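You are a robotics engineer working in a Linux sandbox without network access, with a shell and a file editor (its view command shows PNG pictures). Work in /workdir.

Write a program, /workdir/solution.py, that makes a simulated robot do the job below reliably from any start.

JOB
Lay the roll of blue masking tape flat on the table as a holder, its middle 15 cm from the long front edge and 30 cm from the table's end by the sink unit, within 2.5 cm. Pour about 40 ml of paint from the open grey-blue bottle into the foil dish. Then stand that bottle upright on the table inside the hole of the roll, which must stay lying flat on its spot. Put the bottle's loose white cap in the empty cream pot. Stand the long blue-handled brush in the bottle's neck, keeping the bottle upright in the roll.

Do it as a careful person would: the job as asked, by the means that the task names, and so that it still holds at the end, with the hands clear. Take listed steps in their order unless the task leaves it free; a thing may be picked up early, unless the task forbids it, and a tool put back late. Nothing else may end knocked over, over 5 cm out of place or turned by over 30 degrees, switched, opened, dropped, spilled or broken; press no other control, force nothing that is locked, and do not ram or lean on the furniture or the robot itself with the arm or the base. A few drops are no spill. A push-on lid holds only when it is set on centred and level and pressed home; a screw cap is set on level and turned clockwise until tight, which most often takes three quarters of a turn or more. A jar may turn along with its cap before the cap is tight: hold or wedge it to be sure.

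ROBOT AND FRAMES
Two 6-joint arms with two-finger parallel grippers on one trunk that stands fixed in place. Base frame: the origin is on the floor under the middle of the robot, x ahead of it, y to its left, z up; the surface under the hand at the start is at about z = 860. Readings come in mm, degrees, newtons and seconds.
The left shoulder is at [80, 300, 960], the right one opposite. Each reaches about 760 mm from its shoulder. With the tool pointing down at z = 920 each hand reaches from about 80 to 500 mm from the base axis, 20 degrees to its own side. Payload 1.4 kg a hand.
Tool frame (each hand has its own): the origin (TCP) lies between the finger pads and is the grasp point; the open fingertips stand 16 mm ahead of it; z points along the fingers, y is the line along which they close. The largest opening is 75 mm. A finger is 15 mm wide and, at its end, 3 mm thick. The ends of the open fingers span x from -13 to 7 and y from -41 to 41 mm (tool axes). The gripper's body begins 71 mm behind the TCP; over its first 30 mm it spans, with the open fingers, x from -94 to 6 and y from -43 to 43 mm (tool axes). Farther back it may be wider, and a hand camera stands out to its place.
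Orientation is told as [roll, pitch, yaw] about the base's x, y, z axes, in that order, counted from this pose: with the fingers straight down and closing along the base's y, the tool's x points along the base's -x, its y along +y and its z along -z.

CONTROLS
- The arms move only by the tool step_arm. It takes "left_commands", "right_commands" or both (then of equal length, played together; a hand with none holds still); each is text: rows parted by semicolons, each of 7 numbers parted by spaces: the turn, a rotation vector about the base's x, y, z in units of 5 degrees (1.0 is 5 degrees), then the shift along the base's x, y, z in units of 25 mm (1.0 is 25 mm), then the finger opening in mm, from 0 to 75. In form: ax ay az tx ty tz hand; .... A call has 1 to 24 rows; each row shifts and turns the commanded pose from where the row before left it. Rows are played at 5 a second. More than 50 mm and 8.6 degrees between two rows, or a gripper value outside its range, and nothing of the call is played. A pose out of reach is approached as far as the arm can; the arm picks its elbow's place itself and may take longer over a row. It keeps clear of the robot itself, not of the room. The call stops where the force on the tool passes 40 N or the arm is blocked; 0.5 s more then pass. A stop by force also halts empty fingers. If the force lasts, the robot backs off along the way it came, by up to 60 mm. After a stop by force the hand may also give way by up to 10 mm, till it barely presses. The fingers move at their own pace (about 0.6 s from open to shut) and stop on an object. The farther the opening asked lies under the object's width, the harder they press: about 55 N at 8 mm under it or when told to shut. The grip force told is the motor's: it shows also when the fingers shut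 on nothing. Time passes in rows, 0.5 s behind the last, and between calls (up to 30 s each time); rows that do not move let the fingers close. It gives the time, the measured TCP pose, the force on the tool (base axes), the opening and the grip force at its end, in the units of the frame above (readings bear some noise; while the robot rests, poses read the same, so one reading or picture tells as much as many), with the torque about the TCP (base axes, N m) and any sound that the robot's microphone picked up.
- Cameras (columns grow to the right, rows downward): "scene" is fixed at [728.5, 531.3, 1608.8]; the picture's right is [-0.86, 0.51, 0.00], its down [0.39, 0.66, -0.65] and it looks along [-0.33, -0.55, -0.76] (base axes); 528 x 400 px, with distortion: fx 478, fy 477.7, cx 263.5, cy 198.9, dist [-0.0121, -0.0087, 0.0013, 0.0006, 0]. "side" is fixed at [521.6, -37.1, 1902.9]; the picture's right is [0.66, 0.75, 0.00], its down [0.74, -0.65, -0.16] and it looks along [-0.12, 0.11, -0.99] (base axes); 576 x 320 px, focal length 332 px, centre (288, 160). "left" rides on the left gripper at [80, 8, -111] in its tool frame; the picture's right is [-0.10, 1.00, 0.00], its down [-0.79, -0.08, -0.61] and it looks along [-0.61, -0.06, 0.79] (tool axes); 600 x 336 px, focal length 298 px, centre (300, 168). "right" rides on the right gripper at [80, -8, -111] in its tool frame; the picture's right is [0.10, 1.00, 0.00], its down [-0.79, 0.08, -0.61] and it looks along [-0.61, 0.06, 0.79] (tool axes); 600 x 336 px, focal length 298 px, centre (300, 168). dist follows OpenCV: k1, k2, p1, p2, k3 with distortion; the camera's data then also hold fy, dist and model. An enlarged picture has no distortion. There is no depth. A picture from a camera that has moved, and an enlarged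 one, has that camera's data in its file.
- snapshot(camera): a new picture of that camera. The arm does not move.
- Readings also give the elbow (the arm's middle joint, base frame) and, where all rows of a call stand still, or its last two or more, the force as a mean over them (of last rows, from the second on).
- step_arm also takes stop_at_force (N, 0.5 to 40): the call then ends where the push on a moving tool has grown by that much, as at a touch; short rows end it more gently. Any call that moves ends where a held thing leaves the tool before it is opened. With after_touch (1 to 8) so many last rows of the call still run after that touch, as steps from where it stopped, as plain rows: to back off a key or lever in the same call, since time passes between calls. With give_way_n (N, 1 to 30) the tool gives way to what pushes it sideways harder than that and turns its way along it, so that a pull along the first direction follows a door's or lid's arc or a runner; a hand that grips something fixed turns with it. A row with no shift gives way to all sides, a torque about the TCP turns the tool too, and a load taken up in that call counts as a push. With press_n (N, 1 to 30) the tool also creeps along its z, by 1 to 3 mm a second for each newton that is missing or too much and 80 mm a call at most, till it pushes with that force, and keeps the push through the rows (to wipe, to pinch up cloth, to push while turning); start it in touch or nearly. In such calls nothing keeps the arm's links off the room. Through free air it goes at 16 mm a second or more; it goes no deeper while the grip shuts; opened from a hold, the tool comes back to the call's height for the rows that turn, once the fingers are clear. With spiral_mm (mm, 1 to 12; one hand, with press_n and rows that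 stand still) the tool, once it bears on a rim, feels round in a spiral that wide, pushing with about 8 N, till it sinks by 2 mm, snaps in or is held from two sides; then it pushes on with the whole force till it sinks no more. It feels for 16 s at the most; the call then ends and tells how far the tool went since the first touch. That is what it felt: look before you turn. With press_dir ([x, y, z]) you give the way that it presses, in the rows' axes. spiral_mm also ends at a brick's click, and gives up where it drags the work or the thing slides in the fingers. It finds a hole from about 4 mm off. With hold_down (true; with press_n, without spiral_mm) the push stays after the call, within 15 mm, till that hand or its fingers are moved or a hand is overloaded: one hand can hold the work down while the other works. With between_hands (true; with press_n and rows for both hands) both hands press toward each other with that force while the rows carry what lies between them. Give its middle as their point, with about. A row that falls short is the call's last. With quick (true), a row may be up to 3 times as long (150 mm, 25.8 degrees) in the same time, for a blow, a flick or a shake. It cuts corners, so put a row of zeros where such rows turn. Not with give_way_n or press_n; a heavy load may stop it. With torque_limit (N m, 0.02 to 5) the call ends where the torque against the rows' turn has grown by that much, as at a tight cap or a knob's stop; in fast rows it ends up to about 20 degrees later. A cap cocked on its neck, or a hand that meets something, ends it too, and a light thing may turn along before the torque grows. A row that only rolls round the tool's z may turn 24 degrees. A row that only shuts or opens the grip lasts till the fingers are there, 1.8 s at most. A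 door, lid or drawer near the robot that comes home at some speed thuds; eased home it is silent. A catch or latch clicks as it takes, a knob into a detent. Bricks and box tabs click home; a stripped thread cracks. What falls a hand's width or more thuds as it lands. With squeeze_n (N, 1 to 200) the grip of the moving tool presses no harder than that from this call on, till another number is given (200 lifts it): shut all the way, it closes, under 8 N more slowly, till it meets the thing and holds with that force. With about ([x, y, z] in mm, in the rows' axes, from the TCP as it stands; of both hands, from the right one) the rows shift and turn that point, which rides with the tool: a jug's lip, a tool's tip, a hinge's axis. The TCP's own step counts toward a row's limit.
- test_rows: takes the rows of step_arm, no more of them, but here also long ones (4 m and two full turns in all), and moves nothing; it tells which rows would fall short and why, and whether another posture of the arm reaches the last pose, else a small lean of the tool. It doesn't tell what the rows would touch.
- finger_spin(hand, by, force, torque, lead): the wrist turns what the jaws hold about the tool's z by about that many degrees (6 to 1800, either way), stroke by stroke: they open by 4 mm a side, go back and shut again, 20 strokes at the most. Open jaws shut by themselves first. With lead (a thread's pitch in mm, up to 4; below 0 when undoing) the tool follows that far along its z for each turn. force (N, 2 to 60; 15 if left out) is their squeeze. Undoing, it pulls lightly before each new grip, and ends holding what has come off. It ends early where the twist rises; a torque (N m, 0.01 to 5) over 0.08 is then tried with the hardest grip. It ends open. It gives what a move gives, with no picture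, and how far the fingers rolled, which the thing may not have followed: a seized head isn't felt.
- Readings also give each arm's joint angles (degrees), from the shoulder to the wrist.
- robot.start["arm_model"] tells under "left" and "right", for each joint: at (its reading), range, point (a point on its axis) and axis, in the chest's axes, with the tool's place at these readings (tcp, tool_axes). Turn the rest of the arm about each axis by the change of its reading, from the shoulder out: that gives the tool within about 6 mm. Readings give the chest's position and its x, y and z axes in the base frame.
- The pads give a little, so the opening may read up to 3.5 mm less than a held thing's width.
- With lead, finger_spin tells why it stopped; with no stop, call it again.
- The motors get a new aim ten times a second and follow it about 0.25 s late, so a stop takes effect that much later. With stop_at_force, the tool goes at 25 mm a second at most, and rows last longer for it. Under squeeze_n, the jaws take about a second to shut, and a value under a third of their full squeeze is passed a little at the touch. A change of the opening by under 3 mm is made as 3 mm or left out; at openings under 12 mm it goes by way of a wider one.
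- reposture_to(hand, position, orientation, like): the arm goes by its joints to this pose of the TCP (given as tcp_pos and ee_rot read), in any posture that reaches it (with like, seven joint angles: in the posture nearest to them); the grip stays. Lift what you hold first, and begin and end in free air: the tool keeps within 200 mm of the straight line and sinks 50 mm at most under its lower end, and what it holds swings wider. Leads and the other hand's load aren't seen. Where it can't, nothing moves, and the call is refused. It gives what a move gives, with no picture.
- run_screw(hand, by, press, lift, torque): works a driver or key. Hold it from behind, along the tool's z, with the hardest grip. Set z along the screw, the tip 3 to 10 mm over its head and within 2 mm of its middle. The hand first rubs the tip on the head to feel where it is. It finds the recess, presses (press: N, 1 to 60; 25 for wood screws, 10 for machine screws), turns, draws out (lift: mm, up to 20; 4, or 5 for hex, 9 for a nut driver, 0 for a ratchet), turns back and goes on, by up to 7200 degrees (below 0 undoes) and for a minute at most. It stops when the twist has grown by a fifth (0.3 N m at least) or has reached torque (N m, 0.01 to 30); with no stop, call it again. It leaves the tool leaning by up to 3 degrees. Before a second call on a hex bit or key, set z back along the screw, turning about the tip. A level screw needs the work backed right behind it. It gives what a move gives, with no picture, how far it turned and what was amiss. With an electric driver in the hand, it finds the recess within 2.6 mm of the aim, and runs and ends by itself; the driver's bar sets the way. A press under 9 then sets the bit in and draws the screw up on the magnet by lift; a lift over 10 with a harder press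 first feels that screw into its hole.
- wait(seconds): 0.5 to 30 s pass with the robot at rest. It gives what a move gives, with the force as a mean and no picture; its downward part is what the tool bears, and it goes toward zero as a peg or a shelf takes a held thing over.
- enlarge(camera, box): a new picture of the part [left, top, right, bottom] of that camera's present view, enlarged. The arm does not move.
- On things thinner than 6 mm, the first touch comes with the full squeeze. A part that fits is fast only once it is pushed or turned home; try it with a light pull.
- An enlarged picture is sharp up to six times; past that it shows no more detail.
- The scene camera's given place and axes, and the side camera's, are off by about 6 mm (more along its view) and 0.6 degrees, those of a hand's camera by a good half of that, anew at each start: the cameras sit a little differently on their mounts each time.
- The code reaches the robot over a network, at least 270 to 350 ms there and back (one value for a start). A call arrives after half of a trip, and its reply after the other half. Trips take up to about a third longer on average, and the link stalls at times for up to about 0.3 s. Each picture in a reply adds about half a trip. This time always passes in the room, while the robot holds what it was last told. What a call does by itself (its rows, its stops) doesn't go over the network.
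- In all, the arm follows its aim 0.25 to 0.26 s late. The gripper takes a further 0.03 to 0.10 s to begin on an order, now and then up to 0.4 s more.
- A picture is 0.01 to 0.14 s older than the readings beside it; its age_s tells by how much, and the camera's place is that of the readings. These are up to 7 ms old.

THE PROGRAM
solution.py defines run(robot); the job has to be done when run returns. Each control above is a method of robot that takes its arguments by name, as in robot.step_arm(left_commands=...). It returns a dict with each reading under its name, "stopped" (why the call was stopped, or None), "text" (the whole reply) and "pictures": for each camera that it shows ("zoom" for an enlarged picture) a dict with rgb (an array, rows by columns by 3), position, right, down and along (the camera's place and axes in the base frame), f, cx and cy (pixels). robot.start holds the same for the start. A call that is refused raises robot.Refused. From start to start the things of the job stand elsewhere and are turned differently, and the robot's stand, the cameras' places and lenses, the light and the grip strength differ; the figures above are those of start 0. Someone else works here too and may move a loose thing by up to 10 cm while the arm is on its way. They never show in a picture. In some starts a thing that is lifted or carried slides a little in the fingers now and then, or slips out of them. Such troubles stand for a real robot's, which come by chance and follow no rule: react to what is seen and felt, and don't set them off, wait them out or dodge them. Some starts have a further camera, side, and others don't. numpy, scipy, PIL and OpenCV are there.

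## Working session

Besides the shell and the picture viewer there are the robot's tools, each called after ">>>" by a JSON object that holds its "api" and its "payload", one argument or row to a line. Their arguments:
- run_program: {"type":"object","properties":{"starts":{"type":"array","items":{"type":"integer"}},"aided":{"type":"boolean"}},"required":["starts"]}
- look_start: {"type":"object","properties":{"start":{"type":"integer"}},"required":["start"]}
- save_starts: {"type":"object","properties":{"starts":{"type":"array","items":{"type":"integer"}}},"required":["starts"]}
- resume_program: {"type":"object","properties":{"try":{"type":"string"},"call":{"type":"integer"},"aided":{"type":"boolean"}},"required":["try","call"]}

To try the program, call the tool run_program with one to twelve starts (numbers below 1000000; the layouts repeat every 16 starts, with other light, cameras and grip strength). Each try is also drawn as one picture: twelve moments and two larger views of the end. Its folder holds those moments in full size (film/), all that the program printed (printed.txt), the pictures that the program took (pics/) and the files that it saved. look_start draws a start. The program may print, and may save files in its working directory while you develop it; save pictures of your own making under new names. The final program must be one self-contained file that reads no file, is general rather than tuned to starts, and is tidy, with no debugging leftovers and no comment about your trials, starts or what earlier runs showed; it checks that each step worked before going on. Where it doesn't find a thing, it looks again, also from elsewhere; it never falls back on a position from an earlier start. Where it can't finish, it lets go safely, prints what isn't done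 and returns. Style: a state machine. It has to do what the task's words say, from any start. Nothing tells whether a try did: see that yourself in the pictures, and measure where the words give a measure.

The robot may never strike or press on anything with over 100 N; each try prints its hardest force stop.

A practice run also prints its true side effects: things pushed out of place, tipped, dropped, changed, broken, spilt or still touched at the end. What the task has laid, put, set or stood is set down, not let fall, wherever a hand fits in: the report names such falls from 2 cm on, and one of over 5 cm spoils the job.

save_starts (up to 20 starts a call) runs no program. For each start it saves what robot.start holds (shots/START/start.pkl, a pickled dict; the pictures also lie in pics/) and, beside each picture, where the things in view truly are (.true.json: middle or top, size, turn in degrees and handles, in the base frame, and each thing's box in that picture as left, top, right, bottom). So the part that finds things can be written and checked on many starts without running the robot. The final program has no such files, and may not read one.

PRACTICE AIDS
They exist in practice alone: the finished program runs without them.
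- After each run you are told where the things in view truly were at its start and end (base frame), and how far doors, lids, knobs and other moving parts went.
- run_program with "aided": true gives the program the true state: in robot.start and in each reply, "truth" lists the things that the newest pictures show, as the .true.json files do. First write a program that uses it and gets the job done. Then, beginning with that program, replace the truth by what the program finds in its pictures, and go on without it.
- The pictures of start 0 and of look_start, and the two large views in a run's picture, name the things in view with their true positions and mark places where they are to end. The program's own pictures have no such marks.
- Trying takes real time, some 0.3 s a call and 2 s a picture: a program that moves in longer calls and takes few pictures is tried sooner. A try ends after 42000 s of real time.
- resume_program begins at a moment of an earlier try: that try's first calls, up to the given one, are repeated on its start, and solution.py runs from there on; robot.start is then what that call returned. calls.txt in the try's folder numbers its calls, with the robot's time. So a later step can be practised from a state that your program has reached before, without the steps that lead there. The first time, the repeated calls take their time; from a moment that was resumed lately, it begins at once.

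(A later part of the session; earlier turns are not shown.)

View /workdir/runs/018_start166/paint.jpg

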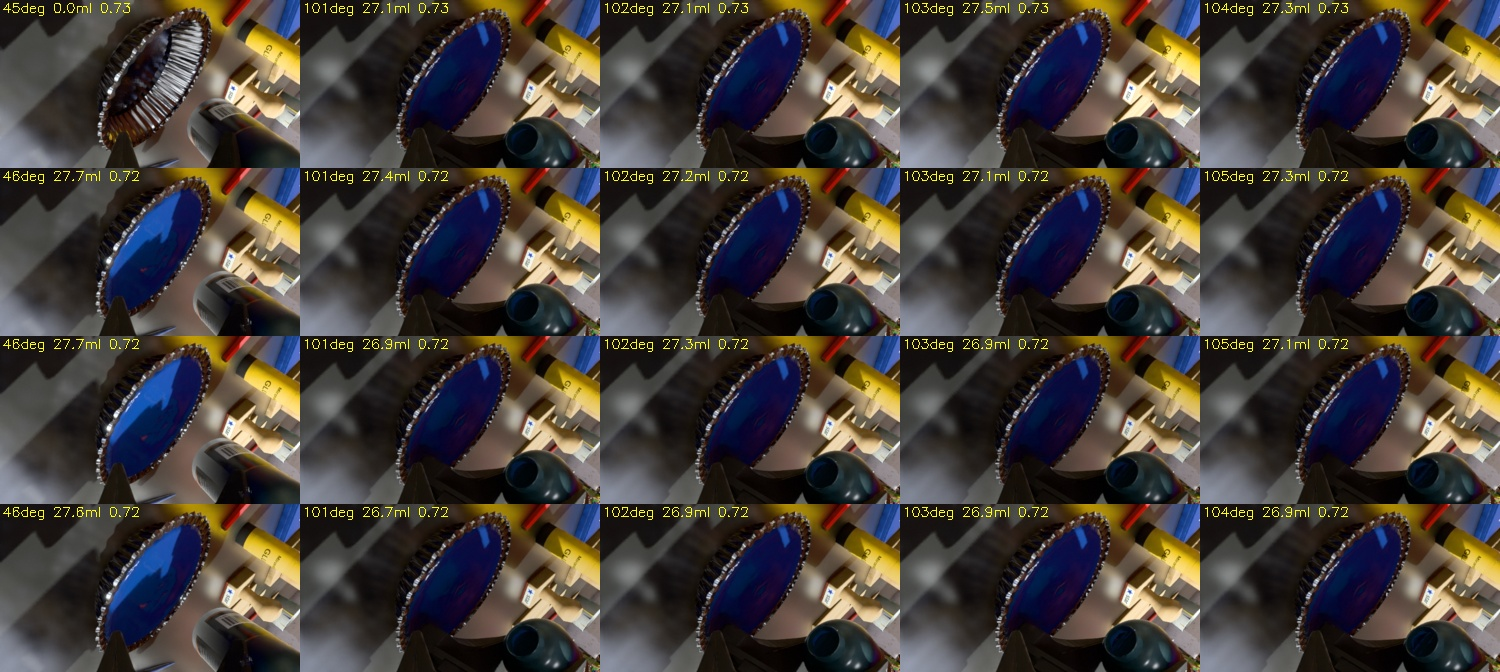

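```bash
cd /workdir; wc -l dev/parts/*.py; ls runs 2>/dev/null | tail; ls dev
```

```text
   129 dev/parts/10_geometry.py
    94 dev/parts/20_belief.py
    89 dev/parts/30_kinematics.py
   224 dev/parts/40_things.py
   290 dev/parts/50_vision.py
   208 dev/parts/55_arm.py
   194 dev/parts/60_scene.py
   131 dev/parts/65_planner.py
   151 dev/parts/70_grips.py
   314 dev/parts/75_worker.py
   237 dev/parts/90_job.py
  2061 total
015_start6
016_start3
017_start3
017_start5
018_start160
018_start161
018_start162
018_start164
018_start166
018_start168
__pycache__
armfit.py
ba.py
build.py
calls.py
dbg.py
dish.pkl
dump.py
ed.py
exp1.py
exp2.py
exp3.py
exp4.py
harness.py
kin.py
lib.py
m1.png
m2.png
mont.py
ov.py
parts
parts_ctx2
pics.py
prof.py
prof2.py
rec.py
sol.py
t_cal.py
t_dish.py
t_dish2.py
t_fing.py
t_kin.py
t_level.py
t_plan.py
t_survey.py
tr.py
v0.py
```

```bash
cd /workdir/dev; cat parts/55_arm.py
```

```text
# ----------------------------------------------------------------------------------------------------
# Moving an arm
# ----------------------------------------------------------------------------------------------------

OFFSET_SIGMA = np.array([1.0, 1.0, 1.1, 1.5, 1.6, 2.8])
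PLAY_SIGMA = np.array([0.2, 0.2, 0.2, 0.25, 0.25, 0.3])
STIFFNESS = np.array([80.0, 80.0, 80.0, 10.0, 10.0, 10.0])     # N m a radian
FRICTION = np.array([0.3, 0.5, 0.65, 0.45, 0.2, 0.35])         # degrees that a joint trails its command
MOUNT_SIGMA = [0.35, 0.35, 0.35, 2.0, 2.0, 3.8]
SHAKE = np.outer([1.6, 1.6, -1.3, -1.3, 1, 1, -0.75, -0.75, 0.5, 0.5, -0.25, 0], FRICTION * [1, 1, -1, 1, 1, 1])


class Setback(Exception):
    """A step did not go as planned; it may be tried again."""


@dataclass
class Hold:
    thing: Thing
    grip: np.ndarray      # the tool's pose in the thing's frame


def read_pose(reply, side):
    rotation = Rotation.from_euler("xyz", reply[f"{side}_ee_rot"], degrees=True).as_matrix()
    return pose(rotation, np.array(reply[f"{side}_tcp_pos"])) @ TOOL_DOWN


class Arm:
    def __init__(self, robot, side, belief):
        self.robot, self.side, self.belief = robot, side, belief
        self.chain = Chain([60, 300 if side == "left" else -300, 960])
        self.note(robot.start)
        self.command, self.opening = self.chain.tool(self.q), self.gap
        self.aim = self.sent = self.play_at = self.q
        self.lead = np.zeros(6)
        self.load, self.mass = None, 0.0
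        self.way_out = []     # the poses that lead out of a tight place, the nearest last
        belief.reset(f"{side} offsets", OFFSET_SIGMA)
        belief.reset(f"{side} play", PLAY_SIGMA)
        self.camera = Body(belief, f"{side} camera")
        mount = inverse(read_pose(robot.start, side)) @ camera_pose(robot.start["pictures"][side])
        self.camera.attach(self, mount, MOUNT_SIGMA)
        self.lens = View(robot.start["pictures"][side], self, SHUT)

    def note(self, reply):
        self.q = self.chain.joints(read_pose(reply, self.side))
        self.gap = reply[f"{self.side}_finger_gap"]

    @property
    def grip_pose(self):
        return inverse(self.load.local())

    @property
    def held(self):
        return self.load and Hold(self.load, self.grip_pose)

    @property
    def holds(self):
        return self.load is not None and self.gap > 1.5

    def true_joints(self, q=None):
        return (self.q if q is None else q) + self.belief[f"{self.side} offsets"] + self.belief[f"{self.side} play"]

    def pose(self, q=None):
        return self.chain.tool(self.true_joints(q))

    def errors(self, frame, q=None):
        _, points, axes = self.chain.forward(self.true_joints(q))
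        columns = twists_in(frame, axes, points)
        return {f"{self.side} offsets": columns, f"{self.side} play": columns}

    def view(self, around=None):
        """A new picture of the hand's camera, enlarged around some points if these are given."""
        if around is None:
            picture = self.robot.snapshot(camera=self.side)["pictures"][self.side]
        else:
            pixels, size = self.lens.project(place(inverse(self.camera.pose()), around)), self.lens.size
            half = size / 2 * np.clip(((np.ptp(pixels, axis=0) + 30) / size).max(), 1 / 6, 1)
            middle = np.clip((pixels.min(0) + pixels.max(0)) / 2, half, size - half)
            box = [int(round(value)) for value in (*middle - half, *middle + half)]
            picture = self.robot.enlarge(camera=self.side, box=box)["pictures"]["zoom"]
        view = View(picture, self)
        self.q = view.q
        return view

    def fade_play(self, q):
        """What is known of the joints' play holds only near the posture that it was seen in."""
        self.belief.fade(f"{self.side} play", PLAY_SIGMA, np.exp(-np.abs(q - self.play_at).max() / 20))
        self.play_at = q

    def balls(self, q, gap=None, held=None):
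        """Balls (x, y, z, radius, may touch) around the arm and a `held` thing, for stacks of true joint angles."""
        tool, joints, _ = self.chain.forward(q)
        hand = hand_balls(self.gap if gap is None else gap, origin(self.camera.offset))
        if held:
            load = held.thing.shape.balls()
            hand = np.vstack([hand, np.c_[place(inverse(held.grip), load[:, :3]), load[:, 3], np.ones(len(load))]])
        shares = np.linspace(0, 1, 6)[:, None]
        forearm = joints[..., 2:3, :] * (1 - shares) + joints[..., 3:4, :] * shares
        centres = np.concatenate([place(tool, hand[:, :3]), forearm, joints[..., 4:5, :]], -2)
        rest = np.vstack([hand[:, 3:], np.tile([45.0, 0], (7, 1))])
        return np.concatenate([centres, np.broadcast_to(rest, centres.shape[:-1] + (2,))], -1)

    def bulk(self, postures=None, load=True):
        """Fewer balls (x, y, z, radius) around the arm: as it stands, or in each of some true postures."""
        balls = self.balls(self.true_joints() if postures is None else postures, held=load and self.held).reshape(-1, 5)
        thin = balls[:, 3] < 1
        return np.vstack([balls[thin, :4][::3] + [0, 0, 0, 7], balls[~thin, :4]])

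    def sag(self, q):
        """Degrees by which each joint gives way to a kilogram at the middle of the load."""
        tool, points, axes = self.chain.forward(q)
        middle = place(tool @ self.load.local(), self.load.shape.height / 2 * Z[None]) if self.load else points
        return np.degrees(-9.81e-3 * np.cross(axes, middle - points)[..., 2] / STIFFNESS)

    def play(self, rows, gap=None, **options):
        """Plays rows of turns and shifts.  After a stop, the arm takes up from where it is."""
        self.opening = self.opening if gap is None else gap
        text = ";".join(" ".join(f"{value:.4f}" for value in (*row[:3] / 5, *row[3:] / 25, self.opening)) for row in rows)
        try:
            reply = self.robot.step_arm(**{f"{self.side}_commands": text}, **options)
        except self.robot.Refused as refusal:
            raise Setback(refusal) from refusal
        self.note(reply)
        if reply["stopped"]:
            self.mass *= "left the tool" not in reply["stopped"]
            self.aim, self.lead = self.q, np.zeros(6)
            self.sent = self.q - self.mass * self.sag(self.true_joints())
            self.command = self.chain.tool(self.sent)
            raise Setback(reply["stopped"])

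    def grip(self, gap, **options):
        self.play(np.zeros((4, 6)), gap, **options)

    def send(self, commands, gap=None):
        """Plays one row for each of some commanded joint postures."""
        poses = np.concatenate([self.command[None], self.chain.tool(commands)])
        turns = untwist(poses[1:] @ inverse(poses[:-1]))[:, :3]
        self.play(np.c_[turns, np.diff(origin(poses), axis=0)], gap)
        self.sent, self.command = commands[-1], poses[-1]

    def drive(self, path, gap=None, mass=None):
        """Follows true joint angles row by row, leading the soft joints by their friction and their sag."""
        aims = path - self.true_joints(np.zeros(6))
        masses = np.linspace(self.mass, self.mass if mass is None else mass, len(aims) + 1)[1:]
        leads = []
        for step in np.diff(np.vstack([self.aim, aims]), axis=0):
            self.lead = np.clip(self.lead + 6 * step, -FRICTION, FRICTION)
            leads.append(self.lead)
        self.send(aims + leads - masses[:, None] * self.sag(path), gap)
        self.aim, self.mass = aims[-1], masses[-1]

    def bear(self, mass):
        """Takes up a weight, or hands it over to the table, without moving."""
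        self.drive(np.tile(self.true_joints(self.aim), (3 + int(30 * abs(mass - self.mass)), 1)), mass=mass)

    def move(self, path, speed=30.0, gap=None):
        """Goes along a polyline of true joint angles, easing in and out; `speed` is in mm a row."""
        path = np.vstack([self.true_joints(self.aim), path])
        fine = np.vstack([np.linspace(a, b, 8, endpoint=False) for a, b in itertools.pairwise(path)] + [path[-1]])
        tools = self.chain.tool(fine)
        steps = untwist(inverse(tools[:-1]) @ tools[1:])
        rows = np.r_[0, np.cumsum(np.maximum(length(steps[:, 3:]), 6 * length(steps[:, :3])) / speed + 1e-9)]
        calls = int(rows[-1] // 16) + 1
        shares = np.linspace(0, 1, int(1.25 * rows[-1] / calls) + 3)[1:]
        shares = np.r_[shares - 0.22 * np.sin(2 * np.pi * shares) / (2 * np.pi), 1]
        for call in range(calls):
            along = (call + shares) * rows[-1] / calls
            self.drive(np.stack([np.interp(along, rows, joint) for joint in fine.T], -1), gap)

    def line(self, goal, speed=12.0, gap=None):
        """Takes the tool straight to a true pose."""
        path = self.chain.joints(blend(self.pose(self.aim), goal, np.linspace(0, 1, 9)[1:]))
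        if self.chain.margin(path[-1]) < -1:
            raise Setback(f"the {self.side} arm does not reach")
        self.move(path, speed, gap)

    def back_out(self):
        while self.way_out:
            self.line(self.way_out.pop())

    def miss(self):
        """How far the fingertips, and the far end of the load, are from where they should be."""
        points = place(self.load.local(), self.load.shape.height * Z[None]) if self.load else -40 * Z[None]
        points = np.vstack([points, FINGERTIP * Z])
        return length(place(self.chain.tool(self.aim), points) - place(self.chain.tool(self.q), points)).max()

    def correct(self, gain):
        """Lays a miss to the commanded pose, so that the next move makes up for it."""
        self.command = self.chain.tool(self.sent + gain * (self.q - self.aim))

    def settle(self, tolerance=2.0):
        """Shakes the friction out of the joints, and corrects the command until the readings are right."""
        for _ in range(4):
            self.lead = np.zeros(6)
            self.send(self.aim + SHAKE - self.mass * self.sag(self.true_joints(self.aim)))
            if self.miss() < tolerance:
                break
            self.correct(0.8)

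    def creep(self, goal):
        """Takes the tool straight to a pose, and makes up on the last bit for what it has missed till then."""
        start = self.pose(self.aim)
        self.line(blend(goal, start, [min(5 / (length(origin(goal) - origin(start)) + 0.1), 0.5)])[0], 8)
        self.correct(0.8 * (self.miss() < 8))
        self.line(goal, 2)
```

```bash
cd /workdir/dev; cat parts/90_job.py; cat parts/75_worker.py
```

```text
# ----------------------------------------------------------------------------------------------------
# The job
# ----------------------------------------------------------------------------------------------------

DOSE, LEAST_DOSE = 39.5, 36.0
DRY_TIP, MOST_TIP = 45.0, 104.0        # the bottle's angles between which paint may run
MOST_SETBACKS = 6                      # of each step


class State(Enum):
    SURVEY = "find the things"
    LAY_TAPE = "lay the tape roll on its spot"
    POUR = "pour the paint into the dish"
    STAND_BOTTLE = "stand the bottle in the roll"
    STOW_CAP = "put the cap in the pot"
    STAND_BRUSH = "stand the brush in the bottle"
    INSPECT = "check the result"
    RECOVER = "recover from a setback"
    GIVE_UP = "put everything down"
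    FINISHED = "finished"


def apart(first, second):
    return length((first - second)[:2])


class Job:
    """The state machine.  After each state it goes on with the first step whose goal is not met."""

    def __init__(self, robot):
        self.worker = Worker(robot)
        self.scene, self.planner = self.worker.scene, self.worker.planner
        self.tape, self.bottle, self.dish, self.cap, self.pot, self.brush = self.scene.things.values()
        self.poured, self.runs_from, self.inspected = 0.0, DRY_TIP, False
        self.setbacks = Counter()
        self.handlers = {State.SURVEY: self.survey, State.LAY_TAPE: self.lay_tape, State.POUR: self.pour,
                         State.STAND_BOTTLE: self.stand_bottle, State.STOW_CAP: self.stow_cap,
                         State.STAND_BRUSH: self.stand_brush, State.INSPECT: self.inspect,
                         State.RECOVER: self.worker.recover, State.GIVE_UP: self.give_up}

    def run(self):
        state = State.SURVEY
        while state is not State.FINISHED:
            try:
                self.handlers[state]()
            except Setback as setback:
                print(f"Setback while trying to {state.value}: {setback}")
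                self.setbacks[state] += 1
                state = State.RECOVER if self.setbacks[State.RECOVER] < MOST_SETBACKS else State.FINISHED
            else:
                state = State.FINISHED if state is State.GIVE_UP else self.next_state()
        left = self.steps_left()
        print("Not done: " + "; ".join(step.value for step in left) if left else "The job is done.")

    def next_state(self):
        left = self.steps_left()
        if not left:
            return State.FINISHED
        if self.setbacks[left[0]] < MOST_SETBACKS:
            return left[0]
        return State.GIVE_UP if self.setbacks[State.GIVE_UP] < MOST_SETBACKS else State.FINISHED

    def steps_left(self):
        surveyed = self.scene.corner.known and all(thing.known for thing in self.scene.things.values())
        goals = {State.SURVEY: surveyed,
                 State.LAY_TAPE: surveyed and self.rests_at(self.tape, self.spot, 14),
                 State.POUR: self.poured >= LEAST_DOSE,
                 State.STAND_BOTTLE: surveyed and self.rests_at(self.bottle, self.tape.middle, 25),
                 State.STOW_CAP: self.cap.carrier is self.pot,
                 State.STAND_BRUSH: self.brush.carrier is self.bottle,
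                 State.INSPECT: self.inspected}
        return [step for step, met in goals.items() if not met]

    def rests_at(self, thing, point, tolerance):
        return thing.carrier is self.scene.top and apart(thing.middle, point) < tolerance

    def confirm(self, step):
        if step in self.steps_left():
            raise Setback("it did not work")

    @property
    def spot(self):
        return place(self.scene.corner.pose(), TAPE_SPOT[None])[0]

    def survey(self):
        self.worker.survey([thing for thing in self.scene.things.values() if not thing.known])

    def on_spot(self, _, grip):
        return to_set_down(self.scene, self.tape, shift(self.spot)[None], grip)

    def lay_tape(self):
        """Lays the roll on its spot, after clearing the roll and the spot of what is in the way."""
        worker = self.worker
        for thing in (self.bottle, self.cap, self.brush):
            if thing.carrier is self.scene.top:
                if thing.distance(self.spot) < 65 or thing.distance(self.tape.middle) < 30:
                    worker.put_aside(worker.fetch(thing))
        worker.carry_and_set_down(worker.fetch(self.tape, self.on_spot), self.on_spot)
        self.confirm(State.LAY_TAPE)

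    def pour(self):
        """Pours, in one go or in several, while the other hand's camera measures the paint in the dish."""
        worker, over_dish = self.worker, partial(to_pour, self.scene)
        arm = worker.fetch(self.bottle, over_dish, self.in_roll)
        watcher, plan = self.planner.other(arm), worker.plan_for(arm, over_dish)
        worker.travel(arm, plan.way[0])
        arm.settle()
        worker.watch_load(arm, [self.dish])
        direction, spin, _ = (values[plan.index] for values in pour_ways(self.scene, arm, arm.grip_pose))

        def tips(angles):
            return tipped(self.scene, direction, spin, np.array(angles, float)) @ arm.grip_pose

        floor = place(self.dish.pose(), POOL_GRID[9::14, 9::14].reshape(-1, 3))
        worker.go_to_see(watcher, floor, [self.dish], 290, 60, beside=tips(POUR_ANGLES[2:]))
        arm.way_out = list(tips(POUR_ANGLES[:3]))
        arm.move(arm.chain.joints(tips(POUR_ANGLES[:3])), 15)
        worker.expect(watcher.view(), self.dish)
        for _ in range(8):
            self.measure_paint(watcher)
            if self.poured >= LEAST_DOSE:
                break
            self.pour_once(arm, watcher, tips)
        arm.back_out()
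        self.confirm(State.POUR)

    def measure_paint(self, watcher):
        """Brings the amount in the dish up to date.  Gives what has been added."""
        view = watcher.view(self.dish.outline())
        fit = self.scene.follow(view, self.dish)
        amount, share = self.scene.paint(view)
        if share < 0.5 or fit.quality < 0.2:
            raise Setback("the dish is not in plain view")
        added, self.poured = amount - self.poured, amount
        return added

    def pour_once(self, arm, watcher, tips):
        """Tips the bottle bit by bit, keeping the flow thin, and tips it back just before the dose is in the dish."""
        angle = self.runs_from
        arm.move(arm.chain.joints(tips(np.linspace(DRY_TIP, angle, 5))), 15)
        while angle < MOST_TIP:
            flow = self.measure_paint(watcher)
            if self.poured + 1.3 * max(flow, 0) + 1 >= DOSE:
                break
            if self.poured < 1:
                angle += np.interp(angle, [DRY_TIP, 68], [5, 1.5])
            else:
                angle += np.interp(flow, [0, 2, 4, 7], [1, 0.6, 0, -1])
            arm.drive(arm.chain.joints(tips([angle, angle])))
            self.runs_from = angle - 4
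        arm.move(arm.chain.joints(tips(np.linspace(angle, DRY_TIP, 5))), 25)
        arm.play(np.zeros((8, 6)))

    def in_roll(self, _, grip):
        return to_set_down(self.scene, self.bottle, self.tape.pose()[None], grip, hover=45, into=self.tape)

    def stand_bottle(self):
        self.worker.carry_and_set_down(self.worker.fetch(self.bottle, self.in_roll), self.in_roll, [self.tape])
        self.confirm(State.STAND_BOTTLE)

    def stow_cap(self):
        worker, cap, pot, in_pot = self.worker, self.cap, self.pot, partial(into_pot, self.scene)
        arm = worker.fetch(cap, in_pot)
        plan = worker.plan_for(arm, in_pot)

        def stations():
            return in_pot(arm, arm.grip_pose).ways[plan.index]

        worker.travel(arm, plan.way[0])
        worker.expect(arm.view(), pot)
        arm.line(stations()[1])
        arm.settle(1.5)
        view = arm.view()
        worker.sees_load(arm, view)
        worker.expect(view, pot)
        before, over, down = stations()
        arm.line(over)
        arm.way_out = [before, over]
        arm.creep(down)
        if arm.miss() > 10:
            raise Setback("the cap does not get into the pot")
        worker.let_go(arm, [over, before], CAP_RELEASE)
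        inside = place(pot.pose(), 12 * heading(np.arange(0, 360, 90)) + cap.shape.height * Z)
        worker.go_to_see(arm, inside, [pot, cap], 220, 85)
        view = arm.view(pot.outline())
        self.scene.follow(view, pot)
        self.scene.follow(view, cap, visible=view.shows)
        self.confirm(State.STOW_CAP)

    def stand_brush(self):
        worker, brush, bottle, in_neck = self.worker, self.brush, self.bottle, partial(into_bottle, self.scene)
        arm = worker.fetch(brush, in_neck)
        watcher, plan = self.planner.other(arm), worker.plan_for(arm, in_neck)

        def stations():
            return in_neck(arm, arm.grip_pose).ways[plan.index]

        worker.travel(arm, plan.way[0])
        sights = []
        for _ in range(2):
            arm.settle(1.5)
            sights.append(worker.watch_load(arm, [bottle], 20, sights, plan.way))
            arm.line(stations()[1])
        arm.settle(1.5)
        way = stations()
        arm.way_out = [way[0]]
        arm.line(way[2], 5)
        if not worker.sees_load(arm, watcher.view(brush.outline())) or length(origin(stations()[2] - way[2])) > 10:
            raise Setback("the brush has missed the neck")
        for station in way[3:-1]:
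            arm.way_out.append(arm.pose())
            arm.line(station, 7)
        worker.let_go(arm, way[-1:], BRUSH_RELEASE)
        self.confirm(State.STAND_BRUSH)

    def inspect(self):
        """Looks at the roll, the bottle and the brush once more, with the hands out of the way."""
        worker, things = self.worker, [self.tape, self.bottle, self.brush]
        arm = min(worker.arms, key=lambda arm: length(self.spot - arm.chain.root))
        worker.park(self.planner.other(arm))
        worker.go_to_see(arm, np.vstack([thing.outline() for thing in things]), things, 330, 35)
        seen = self.scene.review(arm.view())
        for thing in things:
            if thing not in seen:
                worker.find(thing)
        worker.park(*worker.arms)
        self.inspected = self.steps_left() == [State.INSPECT]

    def give_up(self):
        for arm in self.worker.arms:
            if arm.load:
                self.worker.put_aside(arm)
        self.worker.park(*self.worker.arms)


def run(robot):
    Job(robot).run()
# ----------------------------------------------------------------------------------------------------
# Skills: looking, picking up and setting down.  A use is a function of an arm and a grip that gives Options.
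# ----------------------------------------------------------------------------------------------------

# Postures of the left arm (the right one's are mirrored): azimuth and distance from its root, height, tilt, roll.
PARKED = (0, 240, 1070, 15, 0)
SURVEY_POSTURES = [(-35, 300, 1070, 18, 0), (-40, 490, 1090, 33, -70), (0, 480, 1090, 28, 80), (5, 280, 1070, 16, 0)]
WIDER_POSTURES = [(-20, 380, 1100, 5, 0), (-60, 420, 1080, 20, -30), (30, 400, 1090, 20, 40)]

LIFT_OFF = np.array([-30.0, 0.0, 110.0])
TOUCH = 3.0              # a hand is sent this far past a touch, which its soft joints take up
IN_HAND_SIGMA = np.array([1.5, 1.5, 0, 1.5, 1.5, 2.0])
AWKWARD = -32.0          # a thing whose best grip scores under this is first moved to a handier place


def posture(arm, azimuth, distance, height, tilt, roll):
    mirror = np.sign(arm.chain.root[1])
    position = arm.chain.root * [1, 1, 0] + distance * heading(mirror * azimuth) + height * Z
    return tool_pose(position, mirror * azimuth, tilt, mirror * roll)


class Worker:
    def __init__(self, robot):
        belief = Belief()
        self.arms = [Arm(robot, side, belief) for side in ("left", "right")]
        self.scene = Scene(belief, self.arms)
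        self.planner = Planner(self.scene)
        self.taken_with = self.missed = None
        for arm in self.arms:
            self.scene.check_mount(View(robot.start["pictures"][arm.side], arm))
            arm.way_out = [shift(LIFT_OFF) @ arm.pose()]

    @property
    def free_arms(self):
        return [arm for arm in self.arms if not arm.load]

    def travel(self, arm, goal, gap=None):
        arm.back_out()
        arm.move(self.planner.route(arm, goal, gap), 18.0 if arm.load else 33.0, gap)

    def park(self, *arms):
        for arm in arms:
            goal = posture(arm, *PARKED)
            if length(origin(arm.pose()) - origin(goal)) > 30:
                self.travel(arm, goal)

    # Looking

    def glance(self):
        """Parks the free hands and looks over the table from there.  Gives the things seen."""
        self.park(*self.free_arms)
        return set().union(*(self.scene.review(arm.view()) for arm in self.free_arms))

    def survey(self, sought):
        """Looks over the table from many places for some things, and for the table's corner if that isn't known."""
        self.park(*self.free_arms)
        views = []
        for postures in (SURVEY_POSTURES, WIDER_POSTURES):
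            for arm in self.free_arms:
                for angles in postures:
                    self.travel(arm, posture(arm, *angles), SHUT)
                    views.append(arm.view())
                self.park(arm)
            placed = self.scene.survey(views, sought)
            sought = [thing for thing in sought if thing not in placed]
            if self.scene.others() and not self.scene.corner.known:
                self.scene.find_corner(views)
            if self.scene.corner.known and not sought:
                return
        raise Setback(f"the {(sought + [self.scene.corner])[0].name} is not to be found")

    def go_to_see(self, arm, points, things, distance=300.0, rise=50.0, shunned=(), beside=()):
        """Takes a free hand to where its camera shows some points.  Gives its line of sight."""
        plan = self.planner.vantage(arm, points, things, distance, rise, shunned, beside)
        if not plan:
            raise Setback(f"the {arm.side} hand finds no place to look from")
        self.travel(arm, plan.way[0], SHUT)
        return plan.way[0][:3, :3] @ SIGHT

    def find(self, thing):
        """Makes sure where a resting thing is: from near where it was, from elsewhere, then from all over."""
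        arm, sights = min(self.free_arms, key=lambda arm: length(thing.middle - arm.chain.root)), []
        self.park(*(other for other in self.free_arms if other is not arm))
        for distance in (300.0, 360.0):
            sights.append(self.go_to_see(arm, thing.outline(), [thing], distance, shunned=sights))
            if thing in self.scene.review(arm.view(), thing):
                return
        self.survey([thing])

    def expect(self, view, thing):
        """Checks that a view shows a resting thing about where it was."""
        before = thing.outline()
        if thing not in self.scene.review(view, thing):
            self.missed = thing
            raise Setback(f"the {thing.name} is not seen where it was")
        if cdist(before, thing.outline()).min(1).max() > 20 + thing.shape.radius / 4:
            raise Setback(f"the {thing.name} has been moved")

    def sees_load(self, arm, view):
        """Finds in a view how a thing sits in a hand by now.  Tells whether it was seen."""
        if not arm.holds:
            raise Setback(f"the {arm.load.name} has slipped out of the fingers")
        return any(self.scene.follow(view, arm.load, slack=slide * IN_HAND_SIGMA).good for slide in (0.7, 3.0, 7.0))

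    def watch_load(self, arm, also=(), rise=30.0, shunned=(), beside=()):
        """Has the other hand see how a load sits, with some things in view too.  Gives its line of sight."""
        watcher, things, sights = self.planner.other(arm), [arm.load, *also], list(shunned)
        points = np.vstack([thing.outline() for thing in things])
        for _ in range(3):
            sights.append(self.go_to_see(watcher, points, things, rise=rise, shunned=sights, beside=beside))
            for thing in also:
                self.expect(watcher.view(thing.outline()), thing)
            if self.sees_load(arm, watcher.view(arm.load.outline())):
                return sights[-1]
        raise Setback(f"the {arm.load.name} is not seen in the fingers")

    def sits_well(self, arm):
        """Looks whether a load still sits in the fingers much as it was taken."""
        if HANDLINGS[arm.load.name].watched:
            self.watch_load(arm)
        else:
            self.sees_load(arm, arm.view())
        slide = untwist(inverse(self.taken_with) @ arm.grip_pose)
        return length(slide[:3]) < 12 and length(slide[3:]) < 14

    # Choosing grips and places

    def worth(self, arm, held, uses):
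        return sum(self.planner.choose(arm, use(arm, held.grip), held).score for use in uses)

    def grips_for(self, thing):
        handling = HANDLINGS[thing.name]
        return [(arm, grip, merit) for arm in self.arms for grip, merit in zip(handling.grips, handling.merits)]

    def best_grip(self, thing, *uses):
        """A plan whose way is (arm, grip): the best one for picking a thing up and for some uses."""
        best = NO_PLAN
        for arm, grip, merit in self.grips_for(thing):
            score = merit + self.planner.choose(arm, to_pick(self.scene, thing, grip)).score
            if np.isfinite(score):
                best = best_of([best, Plan(score + self.worth(arm, Hold(thing, grip), uses), way=(arm, grip))])
        return best

    def spare_places(self, thing):
        """Resting poses on the free strip of the table that leave the roll's spot free, and their merits."""
        corner = self.scene.corner.pose()
        spots = place(corner, vector(*grid(np.arange(50, 220, 25), np.arange(-900, -80, 35)), 0))
        yaws = np.arange(0, 360, 15.0) if thing.shape.lying else np.zeros(1)
        poses = self.scene.top.pose() @ thing.resting_pose(spots[:, None], yaws).reshape(-1, 4, 4)
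        balls = thing.shape.balls()
        points = place(poses, balls[:, :3])
        on_table = (points - origin(corner)) @ corner[:3, :3]
        rooms = [on_table[..., 0], BACK_OF_TABLE[0][0] - on_table[..., 0], length((on_table - TAPE_SPOT)[..., :2]) - 70]
        rooms += [other.distance(points) - 10 for other in self.scene.others(thing)]
        free = np.min(np.min(rooms, 0) - balls[:, 3], 1) > 20
        return poses[free], -0.02 * length(points[free].mean(1) - thing.middle)

    def handy_places(self, thing, uses):
        """The spare places from which a thing can best be picked up for some uses, and their merits."""
        poses, merits = self.spare_places(thing)
        ease = np.full(len(poses), -np.inf)
        for arm, grip, merit in self.grips_for(thing):
            score = merit + self.worth(arm, Hold(thing, grip), uses)
            if np.isfinite(score):
                hopes = self.planner.hopes(arm, to_pick(self.scene, thing, grip, poses))[1]
                ease = np.maximum(ease, score + hopes.reshape(len(poses), -1).max(1))
        best = np.argsort(-merits - ease)[:80]
        return poses[best], (merits + ease)[best], ease.max()

    def plan_for(self, arm, use):
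        plan = self.planner.choose(arm, use(arm, arm.grip_pose), arm.held)
        if not plan:
            raise Setback(f"the {arm.side} arm cannot take the {arm.load.name} there")
        return plan

    # Picking up

    def fetch(self, thing, *uses):
        """Gives an arm that holds a thing in a grip that suits some uses."""
        for arm in self.arms:
            if arm.load is thing and self.sits_well(arm):
                self.park(self.planner.other(arm))
                if np.isfinite(self.worth(arm, arm.held, uses)):
                    return arm
            if arm.load:
                self.put_aside(arm)
        if thing not in self.glance():
            self.find(thing)
            self.park(*self.arms)
        chosen = self.best_grip(thing, *uses)
        if chosen.score < AWKWARD and self.make_handy(thing, uses, chosen.score):
            chosen = self.best_grip(thing, *uses)
        if not chosen:
            raise Setback(f"there is no good grip on the {thing.name}")
        return self.pick(thing, *chosen.way)

    def make_handy(self, thing, uses, present_score):
        """Moves a thing to where it can be gripped much better for some uses.  Tells whether it did."""
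        poses, merits, ease = self.handy_places(thing, uses)

        def there(_, grip):
            return to_set_down(self.scene, thing, poses, grip, merits)

        chosen = ease > present_score + 12 and self.best_grip(thing, there)
        if chosen:
            self.carry_and_set_down(self.pick(thing, *chosen.way), there)
            self.park(*self.arms)
        return bool(chosen)

    def pick(self, thing, arm, grip):
        """Picks a thing up, looking at it twice on the way in, and lifts it a little.  Gives the arm."""
        handling = HANDLINGS[thing.name]
        plan = self.planner.choose(arm, to_pick(self.scene, thing, grip))

        def station(index):
            return to_pick(self.scene, thing, grip).ways[plan.index, index]

        self.travel(arm, station(0), handling.opening)
        self.expect(arm.view(), thing)
        arm.way_out = [station(0)]
        arm.line(station(1))
        arm.settle()
        self.expect(arm.view(), thing)
        goal = station(2)
        arm.creep(shift(-TOUCH * thing.shape.lying * Z) @ goal)
        arm.grip(SHUT, squeeze_n=handling.squeeze)
        if not -4.5 < arm.gap - handling.width < 4:
            arm.grip(handling.opening)
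            raise Setback(f"the fingers missed the {thing.name}")
        off_plan = twist(untwist(inverse(arm.pose()) @ goal) * [0, 1, 0, 1, 0, 1])
        thing.attach(arm, off_plan @ inverse(grip), IN_HAND_SIGMA)
        arm.load, arm.way_out, self.taken_with = thing, [], grip
        arm.bear(handling.mass)
        arm.line(shift(30 * Z) @ goal, 8)
        arm.settle(3.0)
        if not self.sits_well(arm):
            raise Setback(f"the {thing.name} has slid in the fingers")
        self.park(self.planner.other(arm))
        return arm

    # Setting down

    def carry_and_set_down(self, arm, use, into=()):
        """Takes a load over its place, looks how it sits by now, sets it down and sees that it rests there."""
        thing, plan = arm.load, self.plan_for(arm, use)
        self.travel(arm, plan.way[0])
        arm.settle()
        if HANDLINGS[thing.name].watched:
            eye = self.planner.other(arm)
            self.watch_load(arm, into, beside=plan.way)
        else:
            eye, view = arm, arm.view()
            self.sees_load(arm, view)
            self.scene.follow(view, self.scene.corner)
        over, down, back = use(arm, arm.grip_pose).ways[plan.index]
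        arm.line(over)
        arm.way_out = [over]
        self.lower(arm, down)
        if thing.outline()[:, 2].min() > self.scene.top.height + 10:
            arm.bear(HANDLINGS[thing.name].mass)
            raise Setback(f"the {thing.name} does not get down to the table")
        self.let_go(arm, back=[back])
        if thing not in self.scene.review(eye.view(), thing):
            self.find(thing)

    @staticmethod
    def lower(arm, down):
        """Lowers a load to where it touches, and hands its weight over."""
        if origin(arm.pose())[2] > origin(down)[2] + 15:
            arm.line(shift(12 * Z) @ down, 6)
            arm.settle()
        arm.creep(shift(-TOUCH * Z) @ down)
        arm.bear(0.0)

    def let_go(self, arm, back=None, opening=None, sigma=4.0):
        """Opens the fingers and draws them back through some poses, or else a little along themselves."""
        thing, arm.load = arm.load, None
        self.scene.let_fall(thing, sigma)
        arm.way_out = [arm.pose() @ shift(-60 * Z)] if back is None else list(back)[::-1]
        arm.grip(opening or HANDLINGS[thing.name].opening)
        arm.back_out()

    def put_aside(self, arm):
        """Sets a load down out of the way: on a spare place, unless it is as good as down already."""
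        thing = arm.load
        height = thing.outline()[:, 2].min() - self.scene.top.height
        poses, merits = self.spare_places(thing)
        nearest = np.argsort(-merits)[:200]

        def aside(_, grip):
            return to_set_down(self.scene, thing, poses[nearest], grip, 5 * merits[nearest])

        self.park(self.planner.other(arm))
        if height > 18 and np.isfinite(self.worth(arm, arm.held, [aside])):
            self.carry_and_set_down(arm, aside)
        else:
            self.lower(arm, shift(-height * Z) @ arm.pose())
            self.let_go(arm, sigma=10.0)

    def recover(self):
        """Lets go of what has slipped, backs out of tight places and finds what was not where it was expected."""
        for arm in self.arms:
            if arm.load:
                arm.back_out()
                arm.grip(SHUT)
                if not arm.holds:
                    arm.bear(0.0)
                    self.let_go(arm, sigma=20.0)
            arm.back_out()
        missed, self.missed = self.missed, None
        if missed:
            self.find(missed)
```

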